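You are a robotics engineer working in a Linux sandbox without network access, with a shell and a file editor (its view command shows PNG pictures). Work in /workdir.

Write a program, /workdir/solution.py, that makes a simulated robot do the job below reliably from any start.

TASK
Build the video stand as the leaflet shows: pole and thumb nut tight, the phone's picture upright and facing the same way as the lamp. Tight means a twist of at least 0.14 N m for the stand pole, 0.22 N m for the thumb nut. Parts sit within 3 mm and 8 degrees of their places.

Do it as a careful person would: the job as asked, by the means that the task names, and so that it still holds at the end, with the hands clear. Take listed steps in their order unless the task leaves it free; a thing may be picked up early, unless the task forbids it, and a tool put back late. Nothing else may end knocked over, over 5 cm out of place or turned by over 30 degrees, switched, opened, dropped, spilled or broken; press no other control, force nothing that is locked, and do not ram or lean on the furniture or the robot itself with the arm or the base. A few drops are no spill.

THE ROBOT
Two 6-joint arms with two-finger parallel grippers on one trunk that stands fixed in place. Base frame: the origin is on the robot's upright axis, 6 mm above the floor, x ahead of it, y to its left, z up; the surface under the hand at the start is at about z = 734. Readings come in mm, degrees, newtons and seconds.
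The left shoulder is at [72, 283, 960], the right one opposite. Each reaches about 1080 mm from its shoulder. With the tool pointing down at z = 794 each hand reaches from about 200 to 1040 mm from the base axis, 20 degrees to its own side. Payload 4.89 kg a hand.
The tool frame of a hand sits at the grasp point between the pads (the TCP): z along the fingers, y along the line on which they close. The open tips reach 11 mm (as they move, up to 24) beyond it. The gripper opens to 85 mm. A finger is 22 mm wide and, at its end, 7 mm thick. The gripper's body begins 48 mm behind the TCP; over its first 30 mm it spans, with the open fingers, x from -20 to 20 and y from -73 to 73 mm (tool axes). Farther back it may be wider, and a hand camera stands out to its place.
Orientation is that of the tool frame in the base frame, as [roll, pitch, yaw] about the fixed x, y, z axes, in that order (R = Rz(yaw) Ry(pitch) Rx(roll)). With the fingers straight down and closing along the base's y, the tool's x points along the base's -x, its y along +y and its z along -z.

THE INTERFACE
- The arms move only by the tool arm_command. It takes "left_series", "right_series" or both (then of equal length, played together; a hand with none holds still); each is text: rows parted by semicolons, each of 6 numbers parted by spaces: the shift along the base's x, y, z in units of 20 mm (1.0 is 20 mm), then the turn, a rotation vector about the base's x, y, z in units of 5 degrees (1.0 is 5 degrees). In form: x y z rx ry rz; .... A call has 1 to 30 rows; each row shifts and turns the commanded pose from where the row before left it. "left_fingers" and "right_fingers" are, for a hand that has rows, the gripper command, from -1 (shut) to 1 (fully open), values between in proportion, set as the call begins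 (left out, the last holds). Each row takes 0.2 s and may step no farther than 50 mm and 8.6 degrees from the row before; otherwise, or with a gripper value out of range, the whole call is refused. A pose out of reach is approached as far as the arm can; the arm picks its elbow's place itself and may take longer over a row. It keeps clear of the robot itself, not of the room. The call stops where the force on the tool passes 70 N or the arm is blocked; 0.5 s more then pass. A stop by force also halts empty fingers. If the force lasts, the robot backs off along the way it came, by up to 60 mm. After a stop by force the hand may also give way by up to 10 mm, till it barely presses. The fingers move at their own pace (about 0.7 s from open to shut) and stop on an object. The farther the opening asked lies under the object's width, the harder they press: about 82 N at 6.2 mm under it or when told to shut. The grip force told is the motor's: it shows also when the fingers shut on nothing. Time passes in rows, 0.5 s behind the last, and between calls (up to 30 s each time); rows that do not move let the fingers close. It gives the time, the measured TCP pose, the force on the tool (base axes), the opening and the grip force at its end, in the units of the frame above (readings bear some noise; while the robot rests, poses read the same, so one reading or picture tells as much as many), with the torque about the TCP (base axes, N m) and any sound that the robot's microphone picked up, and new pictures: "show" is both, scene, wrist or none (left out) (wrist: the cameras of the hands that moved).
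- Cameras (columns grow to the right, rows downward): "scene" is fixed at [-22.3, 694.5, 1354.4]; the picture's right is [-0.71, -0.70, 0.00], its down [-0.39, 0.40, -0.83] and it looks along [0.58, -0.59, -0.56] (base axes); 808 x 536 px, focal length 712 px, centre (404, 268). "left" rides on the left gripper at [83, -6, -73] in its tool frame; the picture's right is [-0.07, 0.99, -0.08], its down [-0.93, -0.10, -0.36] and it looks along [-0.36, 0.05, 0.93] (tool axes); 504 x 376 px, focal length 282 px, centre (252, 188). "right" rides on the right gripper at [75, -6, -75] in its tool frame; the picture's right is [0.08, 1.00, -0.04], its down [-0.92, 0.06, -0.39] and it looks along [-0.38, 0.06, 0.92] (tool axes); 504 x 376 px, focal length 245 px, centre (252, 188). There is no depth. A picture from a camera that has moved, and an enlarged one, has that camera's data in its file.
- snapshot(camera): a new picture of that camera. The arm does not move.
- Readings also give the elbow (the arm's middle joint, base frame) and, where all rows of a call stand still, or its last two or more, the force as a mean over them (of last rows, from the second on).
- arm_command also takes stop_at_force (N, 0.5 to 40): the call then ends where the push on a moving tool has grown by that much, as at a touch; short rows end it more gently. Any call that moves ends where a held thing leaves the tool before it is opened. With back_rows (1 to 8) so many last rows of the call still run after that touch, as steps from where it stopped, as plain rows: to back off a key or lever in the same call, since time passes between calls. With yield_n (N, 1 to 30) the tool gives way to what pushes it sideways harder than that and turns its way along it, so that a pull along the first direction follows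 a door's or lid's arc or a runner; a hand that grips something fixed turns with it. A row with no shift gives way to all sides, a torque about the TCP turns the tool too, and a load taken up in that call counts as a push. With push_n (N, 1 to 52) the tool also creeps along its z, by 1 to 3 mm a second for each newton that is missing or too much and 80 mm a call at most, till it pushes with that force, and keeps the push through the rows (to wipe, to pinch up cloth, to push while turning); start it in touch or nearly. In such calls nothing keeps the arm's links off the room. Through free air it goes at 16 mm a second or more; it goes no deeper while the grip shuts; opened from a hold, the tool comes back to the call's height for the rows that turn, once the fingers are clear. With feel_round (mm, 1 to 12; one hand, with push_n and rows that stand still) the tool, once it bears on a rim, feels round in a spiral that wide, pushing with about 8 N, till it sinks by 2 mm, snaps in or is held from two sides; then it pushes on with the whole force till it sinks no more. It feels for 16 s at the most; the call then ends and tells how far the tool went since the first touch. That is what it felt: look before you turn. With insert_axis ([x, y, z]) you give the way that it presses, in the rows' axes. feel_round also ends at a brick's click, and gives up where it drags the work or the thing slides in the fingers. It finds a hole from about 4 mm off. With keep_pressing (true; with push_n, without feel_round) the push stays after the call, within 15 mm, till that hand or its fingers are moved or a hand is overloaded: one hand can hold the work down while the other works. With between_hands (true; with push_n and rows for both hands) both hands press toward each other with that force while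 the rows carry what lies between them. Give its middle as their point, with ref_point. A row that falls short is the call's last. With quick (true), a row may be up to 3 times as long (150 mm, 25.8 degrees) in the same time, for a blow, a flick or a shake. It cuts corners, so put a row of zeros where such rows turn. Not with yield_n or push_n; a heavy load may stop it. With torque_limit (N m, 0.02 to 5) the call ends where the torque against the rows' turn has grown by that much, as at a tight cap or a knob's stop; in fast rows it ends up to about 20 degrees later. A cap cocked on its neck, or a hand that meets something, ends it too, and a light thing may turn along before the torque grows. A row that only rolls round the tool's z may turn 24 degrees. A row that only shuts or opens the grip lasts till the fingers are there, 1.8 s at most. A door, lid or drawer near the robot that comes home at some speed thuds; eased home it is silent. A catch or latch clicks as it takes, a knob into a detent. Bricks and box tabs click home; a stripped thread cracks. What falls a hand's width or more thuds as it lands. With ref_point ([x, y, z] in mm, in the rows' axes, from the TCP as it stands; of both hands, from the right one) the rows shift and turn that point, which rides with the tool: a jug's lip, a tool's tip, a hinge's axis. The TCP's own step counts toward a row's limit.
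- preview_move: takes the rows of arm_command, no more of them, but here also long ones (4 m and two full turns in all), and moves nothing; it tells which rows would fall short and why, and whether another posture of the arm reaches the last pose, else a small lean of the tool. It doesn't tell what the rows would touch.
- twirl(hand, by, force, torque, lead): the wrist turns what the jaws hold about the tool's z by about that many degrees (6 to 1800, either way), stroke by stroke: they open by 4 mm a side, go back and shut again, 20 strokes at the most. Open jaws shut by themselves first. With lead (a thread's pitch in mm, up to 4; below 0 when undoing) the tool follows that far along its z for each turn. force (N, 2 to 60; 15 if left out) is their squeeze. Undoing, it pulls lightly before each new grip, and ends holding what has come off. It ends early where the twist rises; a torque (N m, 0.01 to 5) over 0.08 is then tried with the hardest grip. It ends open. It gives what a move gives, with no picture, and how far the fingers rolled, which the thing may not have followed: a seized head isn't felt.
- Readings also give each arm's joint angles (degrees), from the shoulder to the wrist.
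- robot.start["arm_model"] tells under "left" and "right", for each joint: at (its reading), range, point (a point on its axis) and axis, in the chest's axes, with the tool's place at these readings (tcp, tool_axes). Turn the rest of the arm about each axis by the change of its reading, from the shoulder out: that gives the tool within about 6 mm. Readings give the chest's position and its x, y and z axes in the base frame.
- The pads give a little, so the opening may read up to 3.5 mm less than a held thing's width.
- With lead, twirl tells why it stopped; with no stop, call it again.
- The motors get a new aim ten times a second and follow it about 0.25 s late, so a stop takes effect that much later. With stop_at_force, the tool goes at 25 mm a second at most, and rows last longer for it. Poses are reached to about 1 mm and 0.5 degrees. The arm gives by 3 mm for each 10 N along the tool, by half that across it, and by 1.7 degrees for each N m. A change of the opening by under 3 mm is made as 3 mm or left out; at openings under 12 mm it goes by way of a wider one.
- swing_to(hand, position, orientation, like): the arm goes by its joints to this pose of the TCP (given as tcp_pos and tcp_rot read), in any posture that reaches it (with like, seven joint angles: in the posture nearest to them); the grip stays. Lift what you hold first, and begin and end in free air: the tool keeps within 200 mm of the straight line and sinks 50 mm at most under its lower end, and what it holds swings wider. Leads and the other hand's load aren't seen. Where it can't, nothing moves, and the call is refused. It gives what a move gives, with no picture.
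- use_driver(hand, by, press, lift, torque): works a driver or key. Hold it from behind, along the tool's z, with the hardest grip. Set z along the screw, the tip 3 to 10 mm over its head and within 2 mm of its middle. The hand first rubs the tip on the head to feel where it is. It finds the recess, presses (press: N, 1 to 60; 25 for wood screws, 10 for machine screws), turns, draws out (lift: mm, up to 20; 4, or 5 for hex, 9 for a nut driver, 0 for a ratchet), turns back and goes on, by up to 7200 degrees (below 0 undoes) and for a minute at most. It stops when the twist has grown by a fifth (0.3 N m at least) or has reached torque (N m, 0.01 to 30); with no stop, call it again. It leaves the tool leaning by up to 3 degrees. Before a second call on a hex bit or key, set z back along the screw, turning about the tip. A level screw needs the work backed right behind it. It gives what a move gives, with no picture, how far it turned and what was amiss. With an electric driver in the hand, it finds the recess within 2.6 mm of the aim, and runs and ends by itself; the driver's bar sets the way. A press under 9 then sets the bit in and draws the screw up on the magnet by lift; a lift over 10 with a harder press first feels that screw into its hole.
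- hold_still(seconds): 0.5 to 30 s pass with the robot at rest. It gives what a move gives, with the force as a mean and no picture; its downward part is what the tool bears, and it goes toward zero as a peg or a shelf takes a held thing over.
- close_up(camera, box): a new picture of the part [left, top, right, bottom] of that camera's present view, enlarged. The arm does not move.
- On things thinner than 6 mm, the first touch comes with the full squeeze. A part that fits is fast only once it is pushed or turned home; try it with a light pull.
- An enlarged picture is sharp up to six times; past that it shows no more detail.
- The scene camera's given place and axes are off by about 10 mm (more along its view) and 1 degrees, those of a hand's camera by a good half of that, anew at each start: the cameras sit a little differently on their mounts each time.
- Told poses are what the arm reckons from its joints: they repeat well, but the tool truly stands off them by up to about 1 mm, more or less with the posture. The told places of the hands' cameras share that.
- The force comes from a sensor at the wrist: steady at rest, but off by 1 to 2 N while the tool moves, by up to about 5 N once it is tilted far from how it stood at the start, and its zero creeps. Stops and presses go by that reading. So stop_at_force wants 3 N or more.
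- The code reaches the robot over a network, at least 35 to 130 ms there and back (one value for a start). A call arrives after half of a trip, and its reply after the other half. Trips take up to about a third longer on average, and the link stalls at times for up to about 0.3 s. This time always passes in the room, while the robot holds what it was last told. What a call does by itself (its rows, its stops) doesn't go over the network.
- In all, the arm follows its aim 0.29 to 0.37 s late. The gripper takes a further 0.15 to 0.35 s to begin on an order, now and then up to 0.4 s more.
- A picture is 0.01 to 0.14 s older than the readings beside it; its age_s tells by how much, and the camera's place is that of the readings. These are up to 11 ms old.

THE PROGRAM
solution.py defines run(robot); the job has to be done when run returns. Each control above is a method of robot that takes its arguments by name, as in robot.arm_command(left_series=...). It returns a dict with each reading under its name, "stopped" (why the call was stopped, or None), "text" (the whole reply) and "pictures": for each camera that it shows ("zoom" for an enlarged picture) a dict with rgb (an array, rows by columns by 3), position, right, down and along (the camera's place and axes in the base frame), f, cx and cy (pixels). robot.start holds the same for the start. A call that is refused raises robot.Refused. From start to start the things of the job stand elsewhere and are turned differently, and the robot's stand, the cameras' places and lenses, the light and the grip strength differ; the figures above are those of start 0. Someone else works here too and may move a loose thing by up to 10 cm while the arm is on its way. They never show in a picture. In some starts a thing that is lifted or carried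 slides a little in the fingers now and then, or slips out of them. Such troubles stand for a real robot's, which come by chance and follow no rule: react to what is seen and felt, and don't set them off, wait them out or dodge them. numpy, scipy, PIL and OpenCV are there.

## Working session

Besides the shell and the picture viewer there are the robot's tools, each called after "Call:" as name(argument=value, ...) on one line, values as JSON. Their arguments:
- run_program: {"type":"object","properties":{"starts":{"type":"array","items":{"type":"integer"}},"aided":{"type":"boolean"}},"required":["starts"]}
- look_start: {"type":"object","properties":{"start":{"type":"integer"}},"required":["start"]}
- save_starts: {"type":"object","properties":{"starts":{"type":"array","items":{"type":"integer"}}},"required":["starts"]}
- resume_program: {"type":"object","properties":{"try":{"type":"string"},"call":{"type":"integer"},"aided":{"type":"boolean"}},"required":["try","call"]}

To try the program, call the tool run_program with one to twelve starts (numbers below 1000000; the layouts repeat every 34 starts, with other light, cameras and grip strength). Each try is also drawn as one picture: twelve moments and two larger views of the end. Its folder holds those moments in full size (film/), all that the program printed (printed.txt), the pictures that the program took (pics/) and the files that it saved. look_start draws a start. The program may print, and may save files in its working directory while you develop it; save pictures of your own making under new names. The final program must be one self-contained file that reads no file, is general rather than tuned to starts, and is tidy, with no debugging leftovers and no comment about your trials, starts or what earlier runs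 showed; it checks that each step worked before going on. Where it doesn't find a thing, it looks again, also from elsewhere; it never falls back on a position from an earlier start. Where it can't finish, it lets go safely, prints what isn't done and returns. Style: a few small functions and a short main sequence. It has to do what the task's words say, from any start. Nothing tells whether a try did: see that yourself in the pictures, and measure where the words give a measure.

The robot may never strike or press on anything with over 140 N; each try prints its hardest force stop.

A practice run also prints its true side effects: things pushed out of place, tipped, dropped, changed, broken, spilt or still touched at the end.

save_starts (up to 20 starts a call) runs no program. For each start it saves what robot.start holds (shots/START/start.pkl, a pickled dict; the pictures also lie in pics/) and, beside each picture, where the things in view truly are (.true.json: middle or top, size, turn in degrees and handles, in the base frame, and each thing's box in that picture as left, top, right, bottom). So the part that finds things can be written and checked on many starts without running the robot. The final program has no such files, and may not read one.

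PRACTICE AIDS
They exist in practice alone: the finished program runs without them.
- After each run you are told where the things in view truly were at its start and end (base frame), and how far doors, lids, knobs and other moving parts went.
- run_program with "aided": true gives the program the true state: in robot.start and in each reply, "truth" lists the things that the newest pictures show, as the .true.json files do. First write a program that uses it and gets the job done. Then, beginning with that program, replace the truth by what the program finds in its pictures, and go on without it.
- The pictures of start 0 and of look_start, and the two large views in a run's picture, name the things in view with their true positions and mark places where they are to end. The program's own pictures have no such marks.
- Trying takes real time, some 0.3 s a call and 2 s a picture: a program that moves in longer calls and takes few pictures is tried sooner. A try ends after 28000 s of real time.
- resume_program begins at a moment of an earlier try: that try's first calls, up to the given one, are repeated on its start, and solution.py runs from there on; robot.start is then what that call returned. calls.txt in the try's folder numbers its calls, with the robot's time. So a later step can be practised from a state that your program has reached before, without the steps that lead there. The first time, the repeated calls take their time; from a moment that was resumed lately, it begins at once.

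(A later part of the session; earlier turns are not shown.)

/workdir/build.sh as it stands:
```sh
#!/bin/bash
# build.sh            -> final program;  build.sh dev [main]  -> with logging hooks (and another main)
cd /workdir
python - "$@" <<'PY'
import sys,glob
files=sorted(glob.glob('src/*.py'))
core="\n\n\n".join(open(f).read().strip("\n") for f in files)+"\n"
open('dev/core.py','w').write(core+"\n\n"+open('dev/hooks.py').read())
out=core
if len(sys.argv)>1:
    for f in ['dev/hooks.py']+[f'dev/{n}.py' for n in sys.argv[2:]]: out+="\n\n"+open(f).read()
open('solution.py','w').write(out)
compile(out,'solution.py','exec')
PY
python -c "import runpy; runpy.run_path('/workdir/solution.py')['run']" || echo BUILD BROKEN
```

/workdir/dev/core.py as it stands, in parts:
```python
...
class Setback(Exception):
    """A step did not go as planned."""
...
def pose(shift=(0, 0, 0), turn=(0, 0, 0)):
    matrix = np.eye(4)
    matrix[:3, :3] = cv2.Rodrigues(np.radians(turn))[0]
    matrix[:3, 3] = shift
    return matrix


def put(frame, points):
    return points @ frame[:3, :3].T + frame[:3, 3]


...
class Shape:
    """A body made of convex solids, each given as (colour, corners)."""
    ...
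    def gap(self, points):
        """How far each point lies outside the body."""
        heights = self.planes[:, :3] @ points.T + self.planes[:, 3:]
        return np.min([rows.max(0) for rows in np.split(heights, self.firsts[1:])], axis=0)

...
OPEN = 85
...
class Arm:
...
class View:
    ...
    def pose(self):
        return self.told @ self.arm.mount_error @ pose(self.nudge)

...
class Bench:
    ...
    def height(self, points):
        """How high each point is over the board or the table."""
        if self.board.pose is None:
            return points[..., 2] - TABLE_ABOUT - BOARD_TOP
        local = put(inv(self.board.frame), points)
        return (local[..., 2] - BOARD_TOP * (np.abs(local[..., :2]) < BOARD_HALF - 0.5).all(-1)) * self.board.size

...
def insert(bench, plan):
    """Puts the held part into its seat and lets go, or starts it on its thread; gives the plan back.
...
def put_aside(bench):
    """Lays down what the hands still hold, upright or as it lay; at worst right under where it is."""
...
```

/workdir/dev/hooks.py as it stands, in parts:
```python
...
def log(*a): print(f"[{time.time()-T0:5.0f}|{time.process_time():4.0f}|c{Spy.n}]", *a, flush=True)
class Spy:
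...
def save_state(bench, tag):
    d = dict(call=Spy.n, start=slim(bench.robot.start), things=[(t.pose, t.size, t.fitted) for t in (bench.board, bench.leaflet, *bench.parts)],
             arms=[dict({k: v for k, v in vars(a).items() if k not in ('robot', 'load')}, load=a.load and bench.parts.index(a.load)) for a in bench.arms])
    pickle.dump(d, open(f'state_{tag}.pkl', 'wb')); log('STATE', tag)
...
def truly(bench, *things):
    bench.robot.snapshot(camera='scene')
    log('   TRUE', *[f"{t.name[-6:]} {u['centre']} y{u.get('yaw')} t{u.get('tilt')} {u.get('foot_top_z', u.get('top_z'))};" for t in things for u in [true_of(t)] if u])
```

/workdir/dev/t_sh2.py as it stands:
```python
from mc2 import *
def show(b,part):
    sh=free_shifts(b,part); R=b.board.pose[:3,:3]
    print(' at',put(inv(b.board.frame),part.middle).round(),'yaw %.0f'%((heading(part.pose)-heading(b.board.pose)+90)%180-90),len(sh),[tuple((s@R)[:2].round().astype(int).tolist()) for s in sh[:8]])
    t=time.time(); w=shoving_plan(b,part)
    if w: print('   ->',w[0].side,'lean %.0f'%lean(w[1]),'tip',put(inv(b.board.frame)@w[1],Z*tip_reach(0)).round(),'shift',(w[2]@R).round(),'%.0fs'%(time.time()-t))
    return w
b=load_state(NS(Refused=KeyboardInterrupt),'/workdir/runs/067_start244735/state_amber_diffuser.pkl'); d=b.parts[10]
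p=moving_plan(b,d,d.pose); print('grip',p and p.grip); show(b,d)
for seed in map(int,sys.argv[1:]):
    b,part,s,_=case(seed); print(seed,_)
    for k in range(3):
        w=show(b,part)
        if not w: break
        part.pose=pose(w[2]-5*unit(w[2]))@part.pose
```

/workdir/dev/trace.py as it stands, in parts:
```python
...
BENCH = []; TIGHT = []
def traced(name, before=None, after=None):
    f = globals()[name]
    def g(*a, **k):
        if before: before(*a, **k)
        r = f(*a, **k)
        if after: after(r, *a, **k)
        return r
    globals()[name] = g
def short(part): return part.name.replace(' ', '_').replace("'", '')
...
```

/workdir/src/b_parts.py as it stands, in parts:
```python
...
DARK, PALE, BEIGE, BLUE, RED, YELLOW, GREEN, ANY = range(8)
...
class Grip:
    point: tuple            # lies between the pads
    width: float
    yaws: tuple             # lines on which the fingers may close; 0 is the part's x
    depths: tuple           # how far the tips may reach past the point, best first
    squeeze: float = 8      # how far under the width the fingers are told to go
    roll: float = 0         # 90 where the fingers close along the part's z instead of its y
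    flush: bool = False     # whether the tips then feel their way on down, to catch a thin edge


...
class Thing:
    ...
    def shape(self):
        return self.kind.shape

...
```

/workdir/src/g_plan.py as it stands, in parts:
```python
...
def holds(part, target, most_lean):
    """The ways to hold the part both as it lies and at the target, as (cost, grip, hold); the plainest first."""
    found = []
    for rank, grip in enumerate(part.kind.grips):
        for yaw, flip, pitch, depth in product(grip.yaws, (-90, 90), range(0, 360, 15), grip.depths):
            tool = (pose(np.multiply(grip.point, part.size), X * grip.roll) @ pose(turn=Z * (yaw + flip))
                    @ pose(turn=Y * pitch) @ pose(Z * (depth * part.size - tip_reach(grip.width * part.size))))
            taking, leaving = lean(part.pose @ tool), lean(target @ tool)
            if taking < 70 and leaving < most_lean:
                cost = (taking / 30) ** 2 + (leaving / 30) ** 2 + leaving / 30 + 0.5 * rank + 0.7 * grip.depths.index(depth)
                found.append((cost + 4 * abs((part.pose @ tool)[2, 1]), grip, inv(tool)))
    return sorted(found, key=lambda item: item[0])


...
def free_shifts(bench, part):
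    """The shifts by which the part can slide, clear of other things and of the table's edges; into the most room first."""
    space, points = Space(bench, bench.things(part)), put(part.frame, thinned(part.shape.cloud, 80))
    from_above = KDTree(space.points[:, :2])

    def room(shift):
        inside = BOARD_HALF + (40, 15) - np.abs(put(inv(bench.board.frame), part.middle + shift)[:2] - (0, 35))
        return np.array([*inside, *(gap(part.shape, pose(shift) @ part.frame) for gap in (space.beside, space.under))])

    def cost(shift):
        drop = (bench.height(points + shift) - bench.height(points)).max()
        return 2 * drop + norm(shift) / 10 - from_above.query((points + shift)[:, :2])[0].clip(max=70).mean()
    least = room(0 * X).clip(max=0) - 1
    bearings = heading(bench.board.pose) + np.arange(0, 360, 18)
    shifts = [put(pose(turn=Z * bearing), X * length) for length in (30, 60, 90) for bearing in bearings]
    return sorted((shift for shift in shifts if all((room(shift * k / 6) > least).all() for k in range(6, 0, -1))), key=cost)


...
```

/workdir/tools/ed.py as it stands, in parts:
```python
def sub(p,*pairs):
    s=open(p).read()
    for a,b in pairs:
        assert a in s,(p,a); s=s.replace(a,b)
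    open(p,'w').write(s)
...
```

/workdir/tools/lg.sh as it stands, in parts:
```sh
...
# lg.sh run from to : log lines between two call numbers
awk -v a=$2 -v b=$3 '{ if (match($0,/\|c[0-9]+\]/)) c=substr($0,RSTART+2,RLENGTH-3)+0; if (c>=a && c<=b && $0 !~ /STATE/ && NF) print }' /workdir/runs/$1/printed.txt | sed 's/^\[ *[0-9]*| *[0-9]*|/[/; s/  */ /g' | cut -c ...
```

Call:
resume_program(try="064_start244735", call=569, aided=true)

```text
start 244735: the program ran to its end; ended at 1570 s after 214 calls; force stops 0; side effects: none; picture: runs/070_start244735/film.png
truly, at the start (base frame, mm): stand foot middle [705.0, -80.0, 768.0], turned 133.0 degrees; cross bar middle [562.0, -86.0, 760.0], turned -70.0 degrees; riser middle [487.0, 146.0, 774.0], turned 135.0 degrees; riser middle [766.0, -214.0, 774.0], turned -35.0 degrees; phone cradle middle [684.0, 120.0, 770.0], turned 146.0 degrees; demo phone middle [765.0, -320.0, 786.0], turned 96.0 degrees; video lamp middle [741.0, 305.0, 761.0], turned -138.0 degrees; amber diffuser middle [557.0, -276.0, 783.0], turned -84.0 degrees; lamp battery middle [799.0, -328.0, 783.0], turned 87.0 degrees; microphone holder middle [706.0, -188.0, 772.0], turned -45.0 degrees; microphone middle [713.0, -496.0, 775.0], turned -56.0 degrees; windscreen middle [656.0, -427.0, 772.0]; stand pole middle [450.0, 87.0, 759.0], turned -43.0 degrees; thumb nut middle [779.0, -167.0, 762.0], turned -15.0 degrees; beige work board middle [648.0, -99.0, 755.0], turned -84.0 degrees
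truly, at the end (base frame, mm): stand foot middle [707.0, -80.0, 768.0], turned 153.0 degrees; cross bar middle [693.0, -65.0, 837.0], turned -137.0 degrees; riser middle [784.0, -10.0, 852.0], turned 135.0 degrees; riser middle [630.0, -152.0, 852.0], turned -47.0 degrees; phone cradle middle [675.0, -46.0, 848.0], turned -138.0 degrees; demo phone middle [765.0, -320.0, 786.0], turned 96.0 degrees; video lamp middle [787.0, -13.0, 890.0], turned -137.0 degrees; amber diffuser middle [778.0, -4.0, 904.0], turned 43.0 degrees; lamp battery middle [799.0, -328.0, 783.0], turned 87.0 degrees; microphone holder middle [630.0, -151.0, 877.0], turned -137.0 degrees; microphone middle [630.0, -151.0, 909.0], turned -51.0 degrees; windscreen middle [656.0, -426.0, 772.0]; stand pole middle [707.0, -80.0, 813.0], turned 161.0 degrees; thumb nut middle [707.0, -80.0, 851.0], turned -107.0 degrees
 0.4] [-0.1 -0.1  0.8]
[  361|  28|c202]    fit worth amber diffuser 0.16 moved [-1.   0.3 -0.4] [-0.2 -0.2  0.9]
[  361|  29|c202]    fit measure amber diffuser 0.58 moved [-0.  0. -0.] [0. 0. 0.] video lamp 0.35 moved [ 0.2  0.  -0.7] [0.  0.  0.8]
[  384|  29|c207]    lowered 2.2 d [0.4 0.4 2.2] F [-0.4, -0.1, 1.0] M [0.03, -0.04, 0.02] open 61.6 22.6
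[  389|  29|c211]    fit sits amber diffuser 0.60 moved [-0.1  0.  -1.5] [ 0.9 -1.4  1. ] video lamp 0.37 moved [-0.1 -0.5  0.3] [ 0.   0.  -0.4]
The amber diffuser is in its place.
[  390|  29|c212]    TRUE ffuser [778.0, -4.0, 904.0] y43.0 t180 [876.0, 933.0];
------------------------------------------------------------------------------------------------------------------------------------------------------------------------------------------------------------------------------------------------------------------------------------------------------------------------------------------------------------------------------------------------------------------------------------------------------------------------------------------------------------------------------------------------------------------------------------------------------------------------------------------------------------------------------------------------------------------------------------------------------------------------------------------------------------------------------------------------------------------------------------------------------------------------------------------------------------------------------------------------------------------------------------------------------------------------------------------------------------------------------------------------------------------------------------------------------------------------------------------------------------------------------------------------------------------------------------------------------------------------------------------------------------------------------------------------------------------------------------------------------------------------------------------------------------------------------------------------------------------------------------------------------------------------------------------------------------------------------------------------------------------------------------------------------------------------------------------------------------------------
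EVENTS c59 shove c77 shove c106 the amber diffuser slipped out of the fingers.
```

```bash
cd /workdir && grep -v " fit " runs/070_start244735/printed.txt | cut -c1-200 | head -40
```

```text
[    4|   1|c2] sweep (0, 90, 180, -90)
[   46|   3|c46] k 0.9967114027523667
[   62|  11|c47] STATE rebuilt
[   62|  11|c47] ===== amber diffuser
[   62|  11|c47] STATE amber_diffuser
[   77|  12|c59]    sight amber diffuser 2 views [ 0.1 -0.1  0.6  0.  -0. ]
[   78|  13|c59] shove amber diffuser left lean 0 [ 12.  -27.5   0. ] [ 0.1 -0.1  0.6  0.  -0. ]
[   95|  14|c65]      pull d [-0.3  0.7  3.7] F [0.2, -0.3, 0.7] M [0.09, 0.01, 0.01] open 0.0 33.0
[  105|  14|c70]    err amber diffuser [ 0.9 -0.3  0.6  0.  -0. ] tilt 90.0 [754.0, 757.0]
[  121|  14|c77]    sight amber diffuser 2 views [-0.4  0.2  0.7  0.  -0. ]
[  122|  16|c77] shove amber diffuser right lean 0 [-5.9 59.7  0. ] [-0.4  0.2  0.7  0.  -0. ]
[  136|  16|c82]      pull d [-1.   0.2  4.4] F [0.5, 1.2, 0.6] M [-0.1, 0.06, 0.02] open 0.0 29.0
[  146|  16|c87]    err amber diffuser [-1.8  4.6  0.7  0.  -0. ] tilt 90.0 [754.0, 757.0]
[  156|  16|c94]    sight amber diffuser 2 views [ 0.   0.1  0.9  0.  -0. ]
[  156|  17|c94] hand_over amber diffuser
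[  156|  17|c94] grasp amber diffuser right cost 21.9 w 61.8 lean 15/38 err [ 0.   0.1  0.9  0.  -0. ]
[  171|  17|c102]      pull d [0.1 0.1 5.1] F [0.7, 2.2, 0.5] M [-0.28, 0.13, 0.11] open 72.4 0.1
[  175|  17|c104]    held d [0.2 0.  0.3] F [0.7, 2.7, -0.6] M [-0.29, 0.12, 0.09] open 60.8 18.5
[  185|  18|c106]    < arm_command [] heard: thud | stopped in row 9 (right hand): the held thing left the tool; the commanded pose is now the measured one
Trying again: the amber diffuser slipped out of the fingers.
[  213|  23|c119]    sight amber diffuser 2 views LOST
[  213|  23|c119] sweep [ 25 125 -75]
[  279|  26|c164]    sight amber diffuser 2 views [0.2 0.3 0.7 0.  0. ]
[  280|  27|c164] hand_over amber diffuser
[  280|  27|c164] grasp amber diffuser right cost 1.0 w 61.8 lean 0/45 err [0.2 0.3 0.7 0.  0. ]
[  296|  27|c174]      pull d [1.3 1.  5.1] F [-0.2, 0.5, 0.6] M [-0.01, -0.03, 0.02] open 72.4 0.1
[  300|  27|c176]    held d [-0.  -0.   0.3] F [-0.5, 1.0, 0.3] M [-0.1, -0.08, 0.0] open 61.6 22.6
[  325|  28|c184] grasp amber diffuser left cost 4.0 w 61.8 lean 45/0 err [  0.6  -1.7  -0.3   0.  -89.9]
[  337|  28|c191]      pull d [-0.2 -1.1 -1.6] F [0.6, 0.4, 0.1] M [0.03, 0.06, -0.09] open 72.4 0.0
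[  340|  28|c193]    held d [0.1 0.8 0.4] F [2.1, 2.5, 2.0] M [0.12, 0.13, -0.26] open 61.6 23.2
[  384|  29|c207]    lowered 2.2 d [0.4 0.4 2.2] F [-0.4, -0.1, 1.0] M [0.03, -0.04, 0.02] open 61.6 22.6
The amber diffuser is in its place.
[  390|  29|c212]    TRUE ffuser [778.0, -4.0, 904.0] y43.0 t180 [876.0, 933.0];
--------------------------------------------------------------------------------------------------------------------------------------------------------------------------------------------------------
EVENTS c59 shove c77 shove c106 the amber diffuser slipped out of the fingers.
```

```bash
cd /workdir && python - <<'EOF'
import sys,re; sys.path.insert(0,'tools')
from ed import sub
sub('src/g_plan.py',("""    from_above = KDTree(space.points[:, :2])
""","""    from_above, corners = KDTree(space.points[:, :2]), put(part.frame, part.shape.corners)
    heightened = Shape((ANY, np.r_[corners, corners + 10 * Z]))
"""),
("gap(part.shape, pose(shift) @ part.frame) for gap","gap(heightened, pose(shift)) for gap"),
("if taking < 70 and leaving < most_lean:","if taking < 70 and leaving < most_lean and (abs(tool[1, 2]) > 0.99 or not grip.flush):"))
sub('src/b_parts.py',("# whether the tips then feel their way on down, to catch a thin edge","# whether they come square to the part's face and feel their way down, to catch a thin edge"))
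EOF
./build.sh; cd dev; python t_sh2.py; cd ..; time SH=0 dev/par.sh mc2.py $(seq 0 119)
```

```text
grip None
 at [168. -73.  14.] yaw 1 13 [(-24, 18), (-57, 19), (-29, 9), (-18, 24), (-49, 35), (-60, 0), (-90, 0), (-9, 29)]
   -> right lean 0 tip [213. -44.  15.] shift [-60.   0.  -0.] 1s
14 3 0 [ 17. -71.] foot 133  SHOVE None SHOVE 0/-72,-74 RELAY r11.5 0/45 l4.8 45/0 11s  11s
42 2 0 [164. -64.] foot 183  SHOVE 0/138,-64 RELAY r2.9 0/45 l4.6 45/0 45/0
60 4 0 [161. -59.] foot 140  r0.6 0/0(ttery) DOWN SHOVE 0/79,-86 RELAY r3.8 0/45 l4.6 45/0 45/0
64 12 14 [118. -87.] foot 158  SHOVE 0/94,-95 SHOVE None SHOVE None SHOVE 0/-21,-80 !the amber diffuser can't be taken the way it has to go in. l6.4 0/0 DOWN REL  13s
98 8 10 [144. -73.] foot 126  SHOVE None SHOVE None SHOVE None SHOVE 0/23,-96 !the amber diffuser can't be taken the way it has to go in. RELAY r15.5 0/45 l4.7   15s
114 4 12 [165. -75.] foot 155  r0.6 0/0(ttery) DOWN SHOVE 0/78,-75 RELAY r10.0 0/45 l4.6 45/0 15s  15s
9 10 0 [165. -70.] foot 215  SHOVE 0/75,-70 RELAY r0.8 0/45 l4.9 45/0 45/0
65 4 12 [129. -78.] foot 142  r0.6 0/0(ttery) DOWN SHOVE 0/73,-78 RELAY r2.3 0/45 l4.6 45/0 45/0
69 1 0 [172. -62.] foot 189  r0.4 0/0(ttery) DOWN SHOVE 0/146,-62 RELAY r1.9 0/45 l4.9 45/0 45/0
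99 23 0 [165. -73.] foot 205  SHOVE 0/79,-73 RELAY r5.8 0/45 l4.7 45/0 45/0
101 7 0 [ -7. -47.] foot 92  SHOVE 0/52,-47 SHOVE 0/25,-47 RELAY l4.3 0/45 r6.3 45/0 45/0
real	2m56.912s
user	5m6.097s
sys	0m0.262s
```

```bash
cd /workdir && cat > dev/stress.py <<'EOF'
# dev only: drops parts on purpose, to practise the recovery
DROPS = {}; _follow2 = Arm.follow; _pick = pick_up; ARMED = {}; _inst = install; STARTED = [0]
def _seed(b):
    rng = np.random.default_rng(int(abs(b.arms[0].mount[:3, 3] @ (1000, 100, 10))) + SALT)
    for p in b.parts[1:]:
        if rng.random() < CHANCE: DROPS[p.name] = (0, int(rng.integers(4, 7))) if rng.random() < 0.35 else (1, int(rng.choice([2, 3, 3, 4, 4, 5, 6, 9])))
traced('survey', _seed)
def _armed(r, b, p, plan):
    if p.name in DROPS and sys._getframe(2).f_code.co_name == 'pick_up': ARMED[plan.arm.side] = list(DROPS.pop(p.name))
traced('grasp', None, _armed)
def _fd(arm, poses, opening=None, **o):
    a = ARMED.get(arm.side)
    if a and not arm.load: del ARMED[arm.side]
    elif a and a[0] > 0: a[0] -= 1
    elif a:
        del ARMED[arm.side]; k = max(1, min(a[1], len(poses) - 1)); part, w = arm.load, arm.opening
        _follow2(arm, poses[:k], **o); _follow2(arm, poses[k:k + 1] or poses[-1:], min(w + 8, OPEN)); log('DROP', part.name, 'from %.0f' % BENCH[0].height(part.middle))
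        arm.load = None; _follow2(arm, [arm.aim], max(w - 8, 0)); truly(BENCH[0], part)
        raise Setback(f"dropped {part.name[-5:]}")
    return _follow2(arm, poses, opening, **o)
Arm.follow = _fd
def _limit(*a):
    if Spy.n - STARTED[0] > 650: raise KeyError('enough')
traced('fit_part', _limit)
def install(b, p):
    if sys._getframe(1).f_code.co_name == 'mend': return _inst(b, p)
    if not p.parent.fitted or p.fitted or getattr(p, 'given_up', 0): return
    STARTED[0] = Spy.n
    try: _inst(b, p)
    except (Setback, KeyError) as e:
        EVENTS.insert(0, f'FAILED {p.name}: {e}'); log('FAILED', e); p.given_up = 1; save_state(b, 'failed_' + short(p))
        with suppress(Setback): put_aside(b)
SALT, CHANCE = 0, 0.55
EOF
./build.sh dev trace stress; grep -n "def truly" -A8 dev/hooks.py;  grep -n "def true_of" -A8 dev/hooks.py
```

```text
79:def truly(bench, *things):
80-    bench.robot.snapshot(camera='scene')
81-    log('   TRUE', *[f"{t.name[-6:]} {u['centre']} y{u.get('yaw')} t{u.get('tilt')} {u.get('foot_top_z', u.get('top_z'))};" for t in things for u in [true_of(t)] if u])
45:def true_of(thing, truth=None):
46-    name = 'riser' if 'riser' in thing.name else {'leaflet': 'video stand leaflet', 'work board': 'beige work board'}.get(thing.name, thing.name)
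47-    ts = (truth or Spy.truth).get(name)
48-    return min(ts, key=lambda t: norm(t['centre'] - thing.middle)) if ts else None
49-def error_of(thing, truth=None):
50-    t = true_of(thing, truth)
51-    if t is None: return None
52-    d = thing.middle - t['centre']; sym = thing.kind.symmetry; tilt = angle_between(thing.pose[:3, 2], Z)
53-    dy = 0 if sym == ROUND or t.get('tilt', 0) > 10 else (heading(thing.pose) - t['yaw'] + sym / 2) % sym - sym / 2
```

Call:
run_program(starts=[7,11,12,18,27], aided=true)

```text
start 7: the program ran to its end; ended at 2504 s after 1366 calls; force stops 0; side effects: none; picture: runs/071_start7/film.png
truly, at the start (base frame, mm): stand foot middle [533.0, 127.0, 759.0], turned 53.0 degrees; cross bar middle [428.0, 46.0, 752.0], turned -79.0 degrees; riser middle [280.0, 343.0, 754.0], turned -137.0 degrees; riser middle [641.0, 30.0, 765.0], turned 94.0 degrees; phone cradle middle [521.0, 298.0, 761.0], turned -26.0 degrees; demo phone middle [638.0, -115.0, 776.0], turned 103.0 degrees; video lamp middle [345.0, 229.0, 774.0], turned -114.0 degrees; amber diffuser middle [438.0, -99.0, 773.0], turned -77.0 degrees; lamp battery middle [714.0, -68.0, 762.0], turned -51.0 degrees; microphone holder middle [521.0, -171.0, 763.0], turned -78.0 degrees; microphone middle [613.0, -256.0, 765.0], turned 167.0 degrees; windscreen middle [382.0, -174.0, 752.0]; stand pole middle [686.0, 273.0, 747.0], turned 59.0 degrees; thumb nut middle [323.0, 82.0, 743.0], turned 33.0 degrees; beige work board middle [502.0, 78.0, 747.0], turned -77.0 degrees; video stand leaflet middle [849.0, 152.0, 868.0], turned -76.0 degrees
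truly, at the end (base frame, mm): stand foot middle [565.0, 44.0, 759.0], turned 47.0 degrees; cross bar middle [555.0, 61.0, 824.0], turned 31.0 degrees; riser middle [649.0, 95.0, 838.0], turned -59.0 degrees; riser middle [480.0, -7.0, 838.0], turned 31.0 degrees; phone cradle middle [542.0, 82.0, 834.0], turned 31.0 degrees; demo phone middle [541.0, 82.0, 866.0], turned -149.0 degrees; video lamp middle [651.0, 91.0, 874.0], turned -149.0 degrees; amber diffuser middle [646.0, 102.0, 887.0], turned -149.0 degrees; lamp battery middle [656.0, 83.0, 888.0], turned 31.0 degrees; microphone holder middle [481.0, -7.0, 862.0], turned -59.0 degrees; microphone middle [481.0, -7.0, 892.0], turned 175.0 degrees; windscreen middle [481.0, -7.0, 916.0]; stand pole middle [565.0, 44.0, 801.0], turned -69.0 degrees; thumb nut middle [565.0, 44.0, 837.0], turned 36.0 degrees
-0.6, 0.9] M [0.11, 0.08, -0.04] open 8.0 77.3
[ 2915| 247|c1361]    fit sits demo phone 0.56 moved [-0.2 -0.3 -0.4] [ 0.1  0.4 -0.2] phone cradle 0.54 moved [ 0.4 -0.4  0.1] [ 0.   0.  -0.3]
The demo phone is in its place.
The video stand is built.
--------------------------------------------------------------------------------------------------------------------------------------------------------------------------------------------------------------------------------------------------------------------------------------------------------------------------------------------------------------------------------------------------------------------------------------------------------------------------------------------------------------------------------------------------------------------------------------------------------------------------------------------------------------------------------------------------------------------------------------------------------------------------------------------------------------------------------------------------------------------------------------------------------------------------------------------------------------------------------------------------------------------------------------------------------------------------------------------------------------------------------------------------------------------------------------------------------------------------------------------------------------------------------------------------------------------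----------------------------------------------------------------------------------------------------------------------------------------------------------------------------------------------------------------------------------------------------------------------------------------------------------------------------------------------------------------------------------------------------------------------------------------------------------------------------------------------------------------------------------------------------
[ 2923| 247|c1366] VERDICT BAD ['cross bar', "lamp's riser", "microphone's riser", 'phone cradle', 'video lamp yaw', 'demo phone yaw'] | s bar 39.4/180 riser 200.3/0 riser 201.5/0 radle 50.0/0 yaw -180 yaw -180 turns [47.0, -69.0, 36.0] were [[47.0, -70.0, 36.0]]
EVENTS c90 dropped  pole. c378 dropped s bar. c503 dropped b nut. c601 the thumb nut is not fast in its place. c703 dropped riser. c1105 dropped ttery. c1165 shove c1263 dropped creen.

start 11: the program ran to its end; ended at 3042 s after 1647 calls; force stops 0; side effects: none; picture: runs/071_start11/film.png
truly, at the start (base frame, mm): stand foot middle [687.0, 0.0, 755.0], turned 176.0 degrees; cross bar middle [579.0, -17.0, 748.0], turned 95.0 degrees; riser middle [784.0, 334.0, 749.0], turned 96.0 degrees; riser middle [580.0, -239.0, 761.0], turned -82.0 degrees; phone cradle middle [627.0, 254.0, 757.0], turned 115.0 degrees; demo phone middle [776.0, -224.0, 773.0], turned 95.0 degrees; video lamp middle [711.0, 376.0, 755.0], turned -49.0 degrees; amber diffuser middle [575.0, -180.0, 769.0], turned -85.0 degrees; lamp battery middle [653.0, -205.0, 770.0], turned -153.0 degrees; microphone holder middle [568.0, -320.0, 759.0], turned 41.0 degrees; microphone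 middle [656.0, -319.0, 773.0], turned -9.0 degrees; windscreen middle [643.0, -139.0, 759.0]; stand pole middle [657.0, 150.0, 754.0], turned -48.0 degrees; thumb nut middle [486.0, 82.0, 738.0], turned -102.0 degrees; beige work board middle [664.0, -10.0, 743.0], turned -85.0 degrees
truly, at the end (base frame, mm): stand foot middle [688.0, 0.0, 755.0], turned 178.0 degrees; cross bar middle [671.0, -10.0, 822.0], turned -58.0 degrees; riser middle [634.0, 87.0, 836.0], turned -58.0 degrees; riser middle [741.0, -85.0, 836.0], turned -58.0 degrees; phone cradle middle [649.0, -23.0, 832.0], turned -58.0 degrees; demo phone middle [648.0, -23.0, 865.0], turned -58.0 degrees; video lamp middle [638.0, 89.0, 873.0], turned -58.0 degrees; amber diffuser middle [628.0, 83.0, 887.0], turned -58.0 degrees; lamp battery middle [646.0, 95.0, 887.0], turned 122.0 degrees; microphone holder middle [741.0, -86.0, 861.0], turned 32.0 degrees; microphone middle [741.0, -86.0, 892.0], turned -112.0 degrees; windscreen middle [741.0, -86.0, 916.0]; stand pole middle [688.0, 0.0, 798.0], turned 60.0 degrees; thumb nut middle [688.0, 0.0, 835.0], turned 160.0 degrees
 1. ] [-0. -0.  0.]
[ 3955| 365|c1638]    lowered 0.3 d [0.5 0.2 0.3] F [-0.8, 0.7, 0.0] M [-0.11, -0.21, 0.0] open 8.0 23.4
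[ 3960| 366|c1642]    fit sits demo phone 0.52 moved [-0.1  0.5 -0.6] [ 0.1 -0.2  0.1] phone cradle 0.45 moved [ 0.3  0.5 -0.1] [-0. -0.  0.]
The demo phone is in its place.
The video stand is built.
------------------------------------------------------------------------------------------------------------------------------------------------------------------------------------------------------------------------------------------------------------------------------------------------------------------------------------------------------------------------------------------------------------------------------------------------------------------------------------------------------------------------------------------------------------------------------------------------------------------------------------------------------------------------------------------------------------------------------------------------------------------------------------------------------------------------------------------------------------------------------------------------------------------------------------------------------------------------------------------------------------------------------------------------------------------------------------------------------------------------------------------------------------------------------------------------------------------------------------------------------------------------------------------------------------------------------------------------------------------------------------------------------------------------------------------------------------------------------------------------------------------------------------------------------------------------------------------------------------------------------------------------------------------------------------------------------------------------------------------------------------------------------------------------------------------------------------------------------------------------
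[ 3969| 366|c1647] VERDICT OK | yaw 0 yaw 0 turns [178.0, 60.0, 160.0] were [[178.0, 60.0, 160.0]]
EVENTS c193 dropped s bar. c212 the cross bar is no longer where it was. c237 the fingers missed the cross bar. c308 dropped b nut. c412 dropped riser. c685 dropped older. c754 dropped  lamp. c900 dropped phone. c1041 dropped fuser. c1119 dropped creen. c1285 dropped ttery.

start 12: the program ran to its end; ended at 3844 s after 1844 calls; force stops 0; side effects: none; picture: runs/071_start12/film.png
truly, at the start (base frame, mm): stand foot middle [581.0, 58.0, 769.0], turned -87.0 degrees; cross bar middle [469.0, 61.0, 761.0], turned -79.0 degrees; riser middle [719.0, 345.0, 763.0], turned -94.0 degrees; riser middle [620.0, -24.0, 774.0], turned -151.0 degrees; phone cradle middle [659.0, 405.0, 759.0], turned -108.0 degrees; demo phone middle [641.0, -167.0, 786.0], turned 89.0 degrees; video lamp middle [682.0, 266.0, 784.0], turned 171.0 degrees; amber diffuser middle [446.0, -101.0, 783.0], turned -91.0 degrees; lamp battery middle [601.0, -119.0, 783.0], turned -54.0 degrees; microphone holder middle [501.0, -299.0, 760.0], turned 29.0 degrees; microphone middle [577.0, -319.0, 775.0], turned -125.0 degrees; windscreen middle [741.0, -67.0, 761.0]; stand pole middle [391.0, 112.0, 757.0], turned -96.0 degrees; thumb nut middle [602.0, 293.0, 763.0], turned -41.0 degrees; beige work board middle [555.0, 59.0, 756.0], turned -91.0 degrees
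truly, at the end (base frame, mm): stand foot middle [579.0, 59.0, 769.0], turned -76.0 degrees; cross bar middle [561.0, 68.0, 835.0], turned -118.0 degrees; riser middle [627.0, 148.0, 849.0], turned 152.0 degrees; riser middle [532.0, -30.0, 849.0], turned -118.0 degrees; phone cradle middle [538.0, 81.0, 845.0], turned 62.0 degrees; demo phone middle [538.0, 81.0, 878.0], turned -118.0 degrees; video lamp middle [631.0, 146.0, 886.0], turned -118.0 degrees; amber diffuser middle [563.0, -46.0, 756.0], turned -88.0 degrees; lamp battery middle [639.0, 141.0, 901.0], turned -118.0 degrees; microphone holder middle [532.0, -31.0, 874.0], turned 62.0 degrees; microphone middle [532.0, -31.0, 905.0], turned -125.0 degrees; windscreen middle [532.0, -31.0, 929.0]; stand pole middle [579.0, 59.0, 812.0], turned 8.0 degrees; thumb nut middle [579.0, 59.0, 849.0], turned 152.0 degrees
------------------------------------------------------------------------------------------------------------------------------------------------------------------------------------------------------------------------------------------------------------------------------------------------------------------------------------------------------------------------------------------------------------------------------------------------------------------------------------------------------------------------------------------------------------------------------------------------------------------------------------------------------------------------------------------------------------------------------------------------------------------------------------------------------------------------------------------------------------------------------------------------------------------------------------------------------------------------------------------------------------------------------------------------------------------------------------------------------------------------------------------------------------------------------------------------------------------------------------------------------------------------------------------------------------------------------------------------------------------------------------------------------------------------------------------------------------------------------------------------------------------------------------------------------------------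-------------------------------------------------------------------------------------------------------------------------------------------------------------------------------------------------------------------------------------------------------------
[ 4554| 526|c1844] VERDICT BAD ['amber diffuser'] | fuser 251.4/90 yaw 0 yaw 0 turns [-76.0, 8.0, 152.0] were [[-76.0, 8.0, 152.0]]
EVENTS FAILED amber diffuser: 'enough' c299 dropped riser. c424 dropped riser. c504 dropped fuser. c613 dropped radle. c778 dropped  lamp. c860 dropped phone. c1021 the fingers missed the amber diffuser. c1050 the fingers missed the amber diffuser. c1065 shove c1100 dropped ttery. c1187 shove c1206 shove c1223 the amber diffuser can't be taken the way it has to go in. c1259 dropped phone. c1275 shove c1293 shove c1310 shove c1327 shove c1344 the amber diffuser can't be taken the way it has to go in. c1359 shove c1377 shove c1396 shove c1413 shove c1430 the amber diffuser can't be taken the way it has

start 18: the program ran to its end; ended at 2547 s after 1351 calls; force stops 0; side effects: none; picture: runs/071_start18/film.png
truly, at the start (base frame, mm): stand foot middle [490.0, 49.0, 763.0], turned -5.0 degrees; cross bar middle [335.0, 17.0, 756.0], turned 91.0 degrees; riser middle [332.0, 187.0, 769.0], turned -80.0 degrees; riser middle [339.0, -365.0, 758.0], turned -38.0 degrees; phone cradle middle [388.0, 307.0, 765.0], turned -86.0 degrees; demo phone middle [531.0, -219.0, 781.0], turned 90.0 degrees; video lamp middle [561.0, 297.0, 779.0], turned 59.0 degrees; amber diffuser middle [333.0, -156.0, 778.0], turned -90.0 degrees; lamp battery middle [632.0, -11.0, 766.0], turned -20.0 degrees; microphone holder middle [389.0, -364.0, 755.0], turned 18.0 degrees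; microphone middle [516.0, -347.0, 770.0], turned -19.0 degrees; windscreen middle [438.0, -85.0, 768.0]; stand pole middle [638.0, 154.0, 751.0], turned -129.0 degrees; thumb nut middle [327.0, 233.0, 758.0], turned -22.0 degrees; video stand leaflet middle [799.0, 36.0, 871.0], turned -90.0 degrees
truly, at the end (base frame, mm): stand foot middle [492.0, 48.0, 763.0], turned 14.0 degrees; cross bar middle [474.0, 39.0, 831.0], turned -64.0 degrees; riser middle [533.0, -38.0, 846.0], turned -35.0 degrees; riser middle [447.0, 140.0, 845.0], turned -154.0 degrees; phone cradle middle [450.0, 28.0, 841.0], turned -64.0 degrees; demo phone middle [450.0, 28.0, 874.0], turned -64.0 degrees; video lamp middle [451.0, 141.0, 882.0], turned -64.0 degrees; amber diffuser middle [439.0, 135.0, 896.0], turned -64.0 degrees; lamp battery middle [460.0, 146.0, 897.0], turned 116.0 degrees; microphone holder middle [423.0, -363.0, 751.0], turned 83.0 degrees; microphone middle [516.0, -347.0, 770.0], turned -19.0 degrees; windscreen middle [438.0, -85.0, 768.0]; stand pole middle [492.0, 48.0, 807.0], turned -11.0 degrees; thumb nut middle [492.0, 48.0, 844.0], turned 161.0 degrees
   0.  -0.3]
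The demo phone is in its place.
The video stand is built.
------------------------------------------------------------------------------------------------------------------------------------------------------------------------------------------------------------------------------------------------------------------------------------------------------------------------------------------------------------------------------------------------------------------------------------------------------------------------------------------------------------------------------------------------------------------------------------------------------------------------------------------------------------------------------------------------------------------------------------------------------------------------------------------------------------------------------------------------------------------------------------------------------------------------------------------------------------------------------------------------------------------------------------------------------------------------------------------------------------------------------------------------------------------------------------------------------------------------------------------------------------------------------------------------------------------------------------------------------------------------------------------------------------------------------------------------------------------------------------------------------------------------------------------------------------------------------------------------------------------------------------------------------------------------------------------------------------------------------------------------------------------------------------------------------------------------------------------------------------------------
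[ 3000| 265|c1351] VERDICT BAD ["microphone's riser?", 'microphone holder?', 'microphone', 'windscreen'] | phone 95.2/0 creen 274.5/0 yaw 0 yaw 0 turns [14.0, -11.0, 161.0] were [[14.0, -11.0, 161.0]]
EVENTS FAILED microphone's riser: the microphone's riser is nowhere to be seen c323 dropped riser. c356 dropped older. c369 shove c386 shove c498 dropped riser. c740 dropped radle. c757 the phone cradle is no longer where it was. c770 shove c994 dropped ttery. c1097 the lamp battery slipped out of the fingers. c1173 the lamp battery and its place don't look as they should. c1223 the lamp battery slipped out of the fingers.

start 27: the program ran to its end; ended at 1827 s after 892 calls; force stops 0; side effects: none; picture: runs/071_start27/film.png
truly, at the start (base frame, mm): stand foot middle [463.0, -125.0, 757.0], turned -122.0 degrees; cross bar middle [348.0, -69.0, 749.0], turned -108.0 degrees; riser middle [294.0, 237.0, 751.0], turned -21.0 degrees; riser middle [261.0, 30.0, 751.0], turned -144.0 degrees; phone cradle middle [388.0, 222.0, 758.0], turned 50.0 degrees; demo phone middle [465.0, -306.0, 773.0], turned 82.0 degrees; video lamp middle [269.0, 119.0, 756.0], turned 60.0 degrees; amber diffuser middle [309.0, -231.0, 770.0], turned -96.0 degrees; lamp battery middle [598.0, -240.0, 759.0], turned 92.0 degrees; microphone holder middle [573.0, -316.0, 749.0], turned 59.0 degrees; microphone middle [426.0, -409.0, 763.0], turned 178.0 degrees; windscreen middle [415.0, -330.0, 762.0]; stand pole middle [636.0, 63.0, 744.0], turned -61.0 degrees; thumb nut middle [479.0, 70.0, 751.0], turned -112.0 degrees; beige work board middle [425.0, -86.0, 745.0], turned -96.0 degrees; video stand leaflet middle [795.0, -129.0, 865.0], turned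 -95.0 degrees
truly, at the end (base frame, mm): stand foot middle [488.0, -103.0, 757.0], turned -129.0 degrees; cross bar middle [336.0, -62.0, 749.0], turned -115.0 degrees; riser middle [294.0, 237.0, 751.0], turned -21.0 degrees; riser middle [261.0, 30.0, 751.0], turned -144.0 degrees; phone cradle middle [388.0, 222.0, 758.0], turned 50.0 degrees; demo phone middle [465.0, -306.0, 773.0], turned 82.0 degrees; video lamp middle [269.0, 119.0, 756.0], turned 60.0 degrees; amber diffuser middle [415.0, 175.0, 745.0], turned 40.0 degrees; lamp battery middle [598.0, -240.0, 759.0], turned 92.0 degrees; microphone holder middle [573.0, -316.0, 749.0], turned 59.0 degrees; microphone middle [426.0, -409.0, 763.0], turned 178.0 degrees; windscreen middle [415.0, -330.0, 762.0]; stand pole middle [488.0, -103.0, 798.0], turned 163.0 degrees; thumb nut middle [488.0, -103.0, 834.0], turned 132.0 degrees
--------------------------------------------------------------------------------------------------------------------------------------------------------------------------------------------------------------------------------------------------------------------------------------------------------------------------------------------------------------------------------------------------------------------------------------------------------------------------------------------------------------------------------------------------------------------------------------------------------------------------------------------------------------------------------------------------------------------------------------------------------------------------------------------------------------------------------------------------------------------------------------------------------------------------------------------------------------------------------------------------------------------------------------------------------------------------------------------------------------------------------------------------------------------------------------------------------------------------------------------------------------------------------------------------------------------------------------------------------------------------------------------------------------------------------------------------------------------------------------------
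[ 2233| 225|c892] VERDICT BAD ['cross bar', "lamp's riser", "microphone's riser", 'phone cradle', 'microphone holder', 'video lamp', 'microphone', 'amber diffuser', 'lamp battery', 'windscreen', 'demo phone', 'video lamp yaw', 'demo phone yaw'] | s bar 155.8/0 riser 135.0/0 riser 396.4/0 radle 283.4/0 older 620.0/0  lamp 96.7/31 phone 174.7/0 fuser 166.5/90 ttery 478.5/0 creen 83.1/0 phone 533.8/0 yaw 175 yaw -163 turns [-129.0, 163.0, 132.0] were [[-129.0, 163.0, 131.0]]
EVENTS FAILED cross bar: the cross bar could not be fitted c80 the stand pole is no longer where it was. c139 the stand pole and its place don't look as they should. c259 dropped s bar. c276 the cross bar is no longer where it was. c293 the cross bar is no longer where it was. c310 the cross bar is no longer where it was. c477 the cross bar can't be taken the way it has to go in. c508 dropped b nut. c605 the fingers missed the cross bar. c757 the cross bar can't be taken the way it has to go in. c774 the cross bar is no longer where it was. c798 the fingers missed the cross bar.
```

```bash
cd /workdir; lg(){ grep -v " fit \|STATE\| pull \|TRUE\|sweep" runs/071_start$1/printed.txt | awk -v a=$2 -v z=$3 '{ if (match($0,/\|c[0-9]+\]/)) n=substr($0,RSTART+2,RLENGTH-3)+0; if (n>=a && n<=z) print }' | sed 's/^\[ *[0-9]*| *[0-9]*|//; s/ F \[.*open/ open/; s/  */ /g' | cut -c1-130; }; lg 27 240 480
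```

```text
c245] sight cross bar 2 views [1.9 1.7 1.4 0.4 0. ]
c245] grasp cross bar right cost 0.7 w 29.8 lean 0/1 err [1.9 1.7 1.4 0.4 0. ]
c255] held d [0. 0.1 0.6] open 30.0 64.2
c257] DROP cross bar from 39
Trying again: dropped s bar.
c266] sight stand foot 2 views [1. 1.1 2.7 0. 1. ]
c272] sight cross bar 2 views [ -8.2 -13. 32.9 11.3 41. ]
c272] grasp cross bar right cost 6.2 w 29.8 lean 39/14 err [ -8.2 -13. 32.9 11.3 41. ]
Trying again: the cross bar is no longer where it was.
c283] sight stand foot 2 views [1. 1.1 2.7 0. 1. ]
c289] sight cross bar 2 views [-3.1 5.9 31.7 -6.9 39.2]
c289] grasp cross bar right cost 5.0 w 29.8 lean 39/1 err [-3.1 5.9 31.7 -6.9 39.2]
Trying again: the cross bar is no longer where it was.
c300] sight stand foot 2 views [0.8 1.2 2.9 0. 1. ]
c306] sight cross bar 2 views [ 2.3 -6.5 24.3 -4.4 39.1]
c306] grasp cross bar right cost 5.3 w 29.8 lean 39/1 err [ 2.3 -6.5 24.3 -4.4 39.1]
Trying again: the cross bar is no longer where it was.
c317] sight stand foot 2 views [0.8 1.1 2.9 0. 1. ]
c323] sight cross bar 2 views [ 3.9 -6.3 23.3 -2. 39. ]
c329] sight amber diffuser 2 views [ 1. 0.9 1. 0.3 -1. ]
c329] grasp amber diffuser right cost 0.5 w 2.8 lean 3/3 err [ 1. 0.9 1. 0.3 -1. ]
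c339] held d [-0.2 -0.2 -0.2] open 2.8 77.8
c340] set_down amber diffuser [ 419. -176.1 742.4] tilt 3
c349] lowered 2.0 d [0.1 0.2 2. ] open 2.8 77.8
c359] sight cross bar 2 views [ 5.7 -5.3 22.3 -2. 39. ]
c365] sight amber diffuser 2 views [ 1.9 1.4 2.2 0. -0.8]
c365] grasp amber diffuser right cost 2.1 w 57.7 lean 13/13 err [ 1.9 1.4 2.2 0. -0.8]
c377] held d [-0. 0. 0.2] open 57.5 32.3
c378] set_down amber diffuser [385.6 69. 743.9] tilt 77
c389] lowered 2.3 d [-0.8 0.3 2.3] open 57.5 31.9
c398] sight cross bar 2 views [ 5.1 -6.4 22.8 -2. 39. ]
c404] sight amber diffuser 2 views [-0.4 0.8 -0.6 0. -0.9]
c405] grasp amber diffuser left cost 1.0 w 57.7 lean 1/1 err [-0.4 0.8 -0.6 0. -0.9]
c417] held d [ 1. -0.1 0.3] open 58.0 31.1
c418] set_down amber diffuser [530.9 17.7 744.2] tilt 89
c429] lowered 0.8 d [ 0.8 -0.1 0.9] open 58.0 30.2
c437] sight cross bar 2 views [ 5.4 -5.7 22.5 -2. 39. ]
c444] sight amber diffuser 2 views [ 0.4 0.9 -0.6 0. -0.9]
c445] grasp amber diffuser left cost 1.0 w 57.7 lean 1/1 err [ 0.4 0.9 -0.6 0. -0.9]
c457] held d [-0.1 -0. 0.4] open 57.5 31.6
c458] set_down amber diffuser [432.2 157.8 744.1] tilt 89
c469] lowered 4.7 d [-0.2 -0.1 4.7] open 57.5 31.1
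c477] sight cross bar 2 views [ 5.1 -5.4 22.9 -2. 39. ]
Trying again: the cross bar can't be taken the way it has to go in.
```

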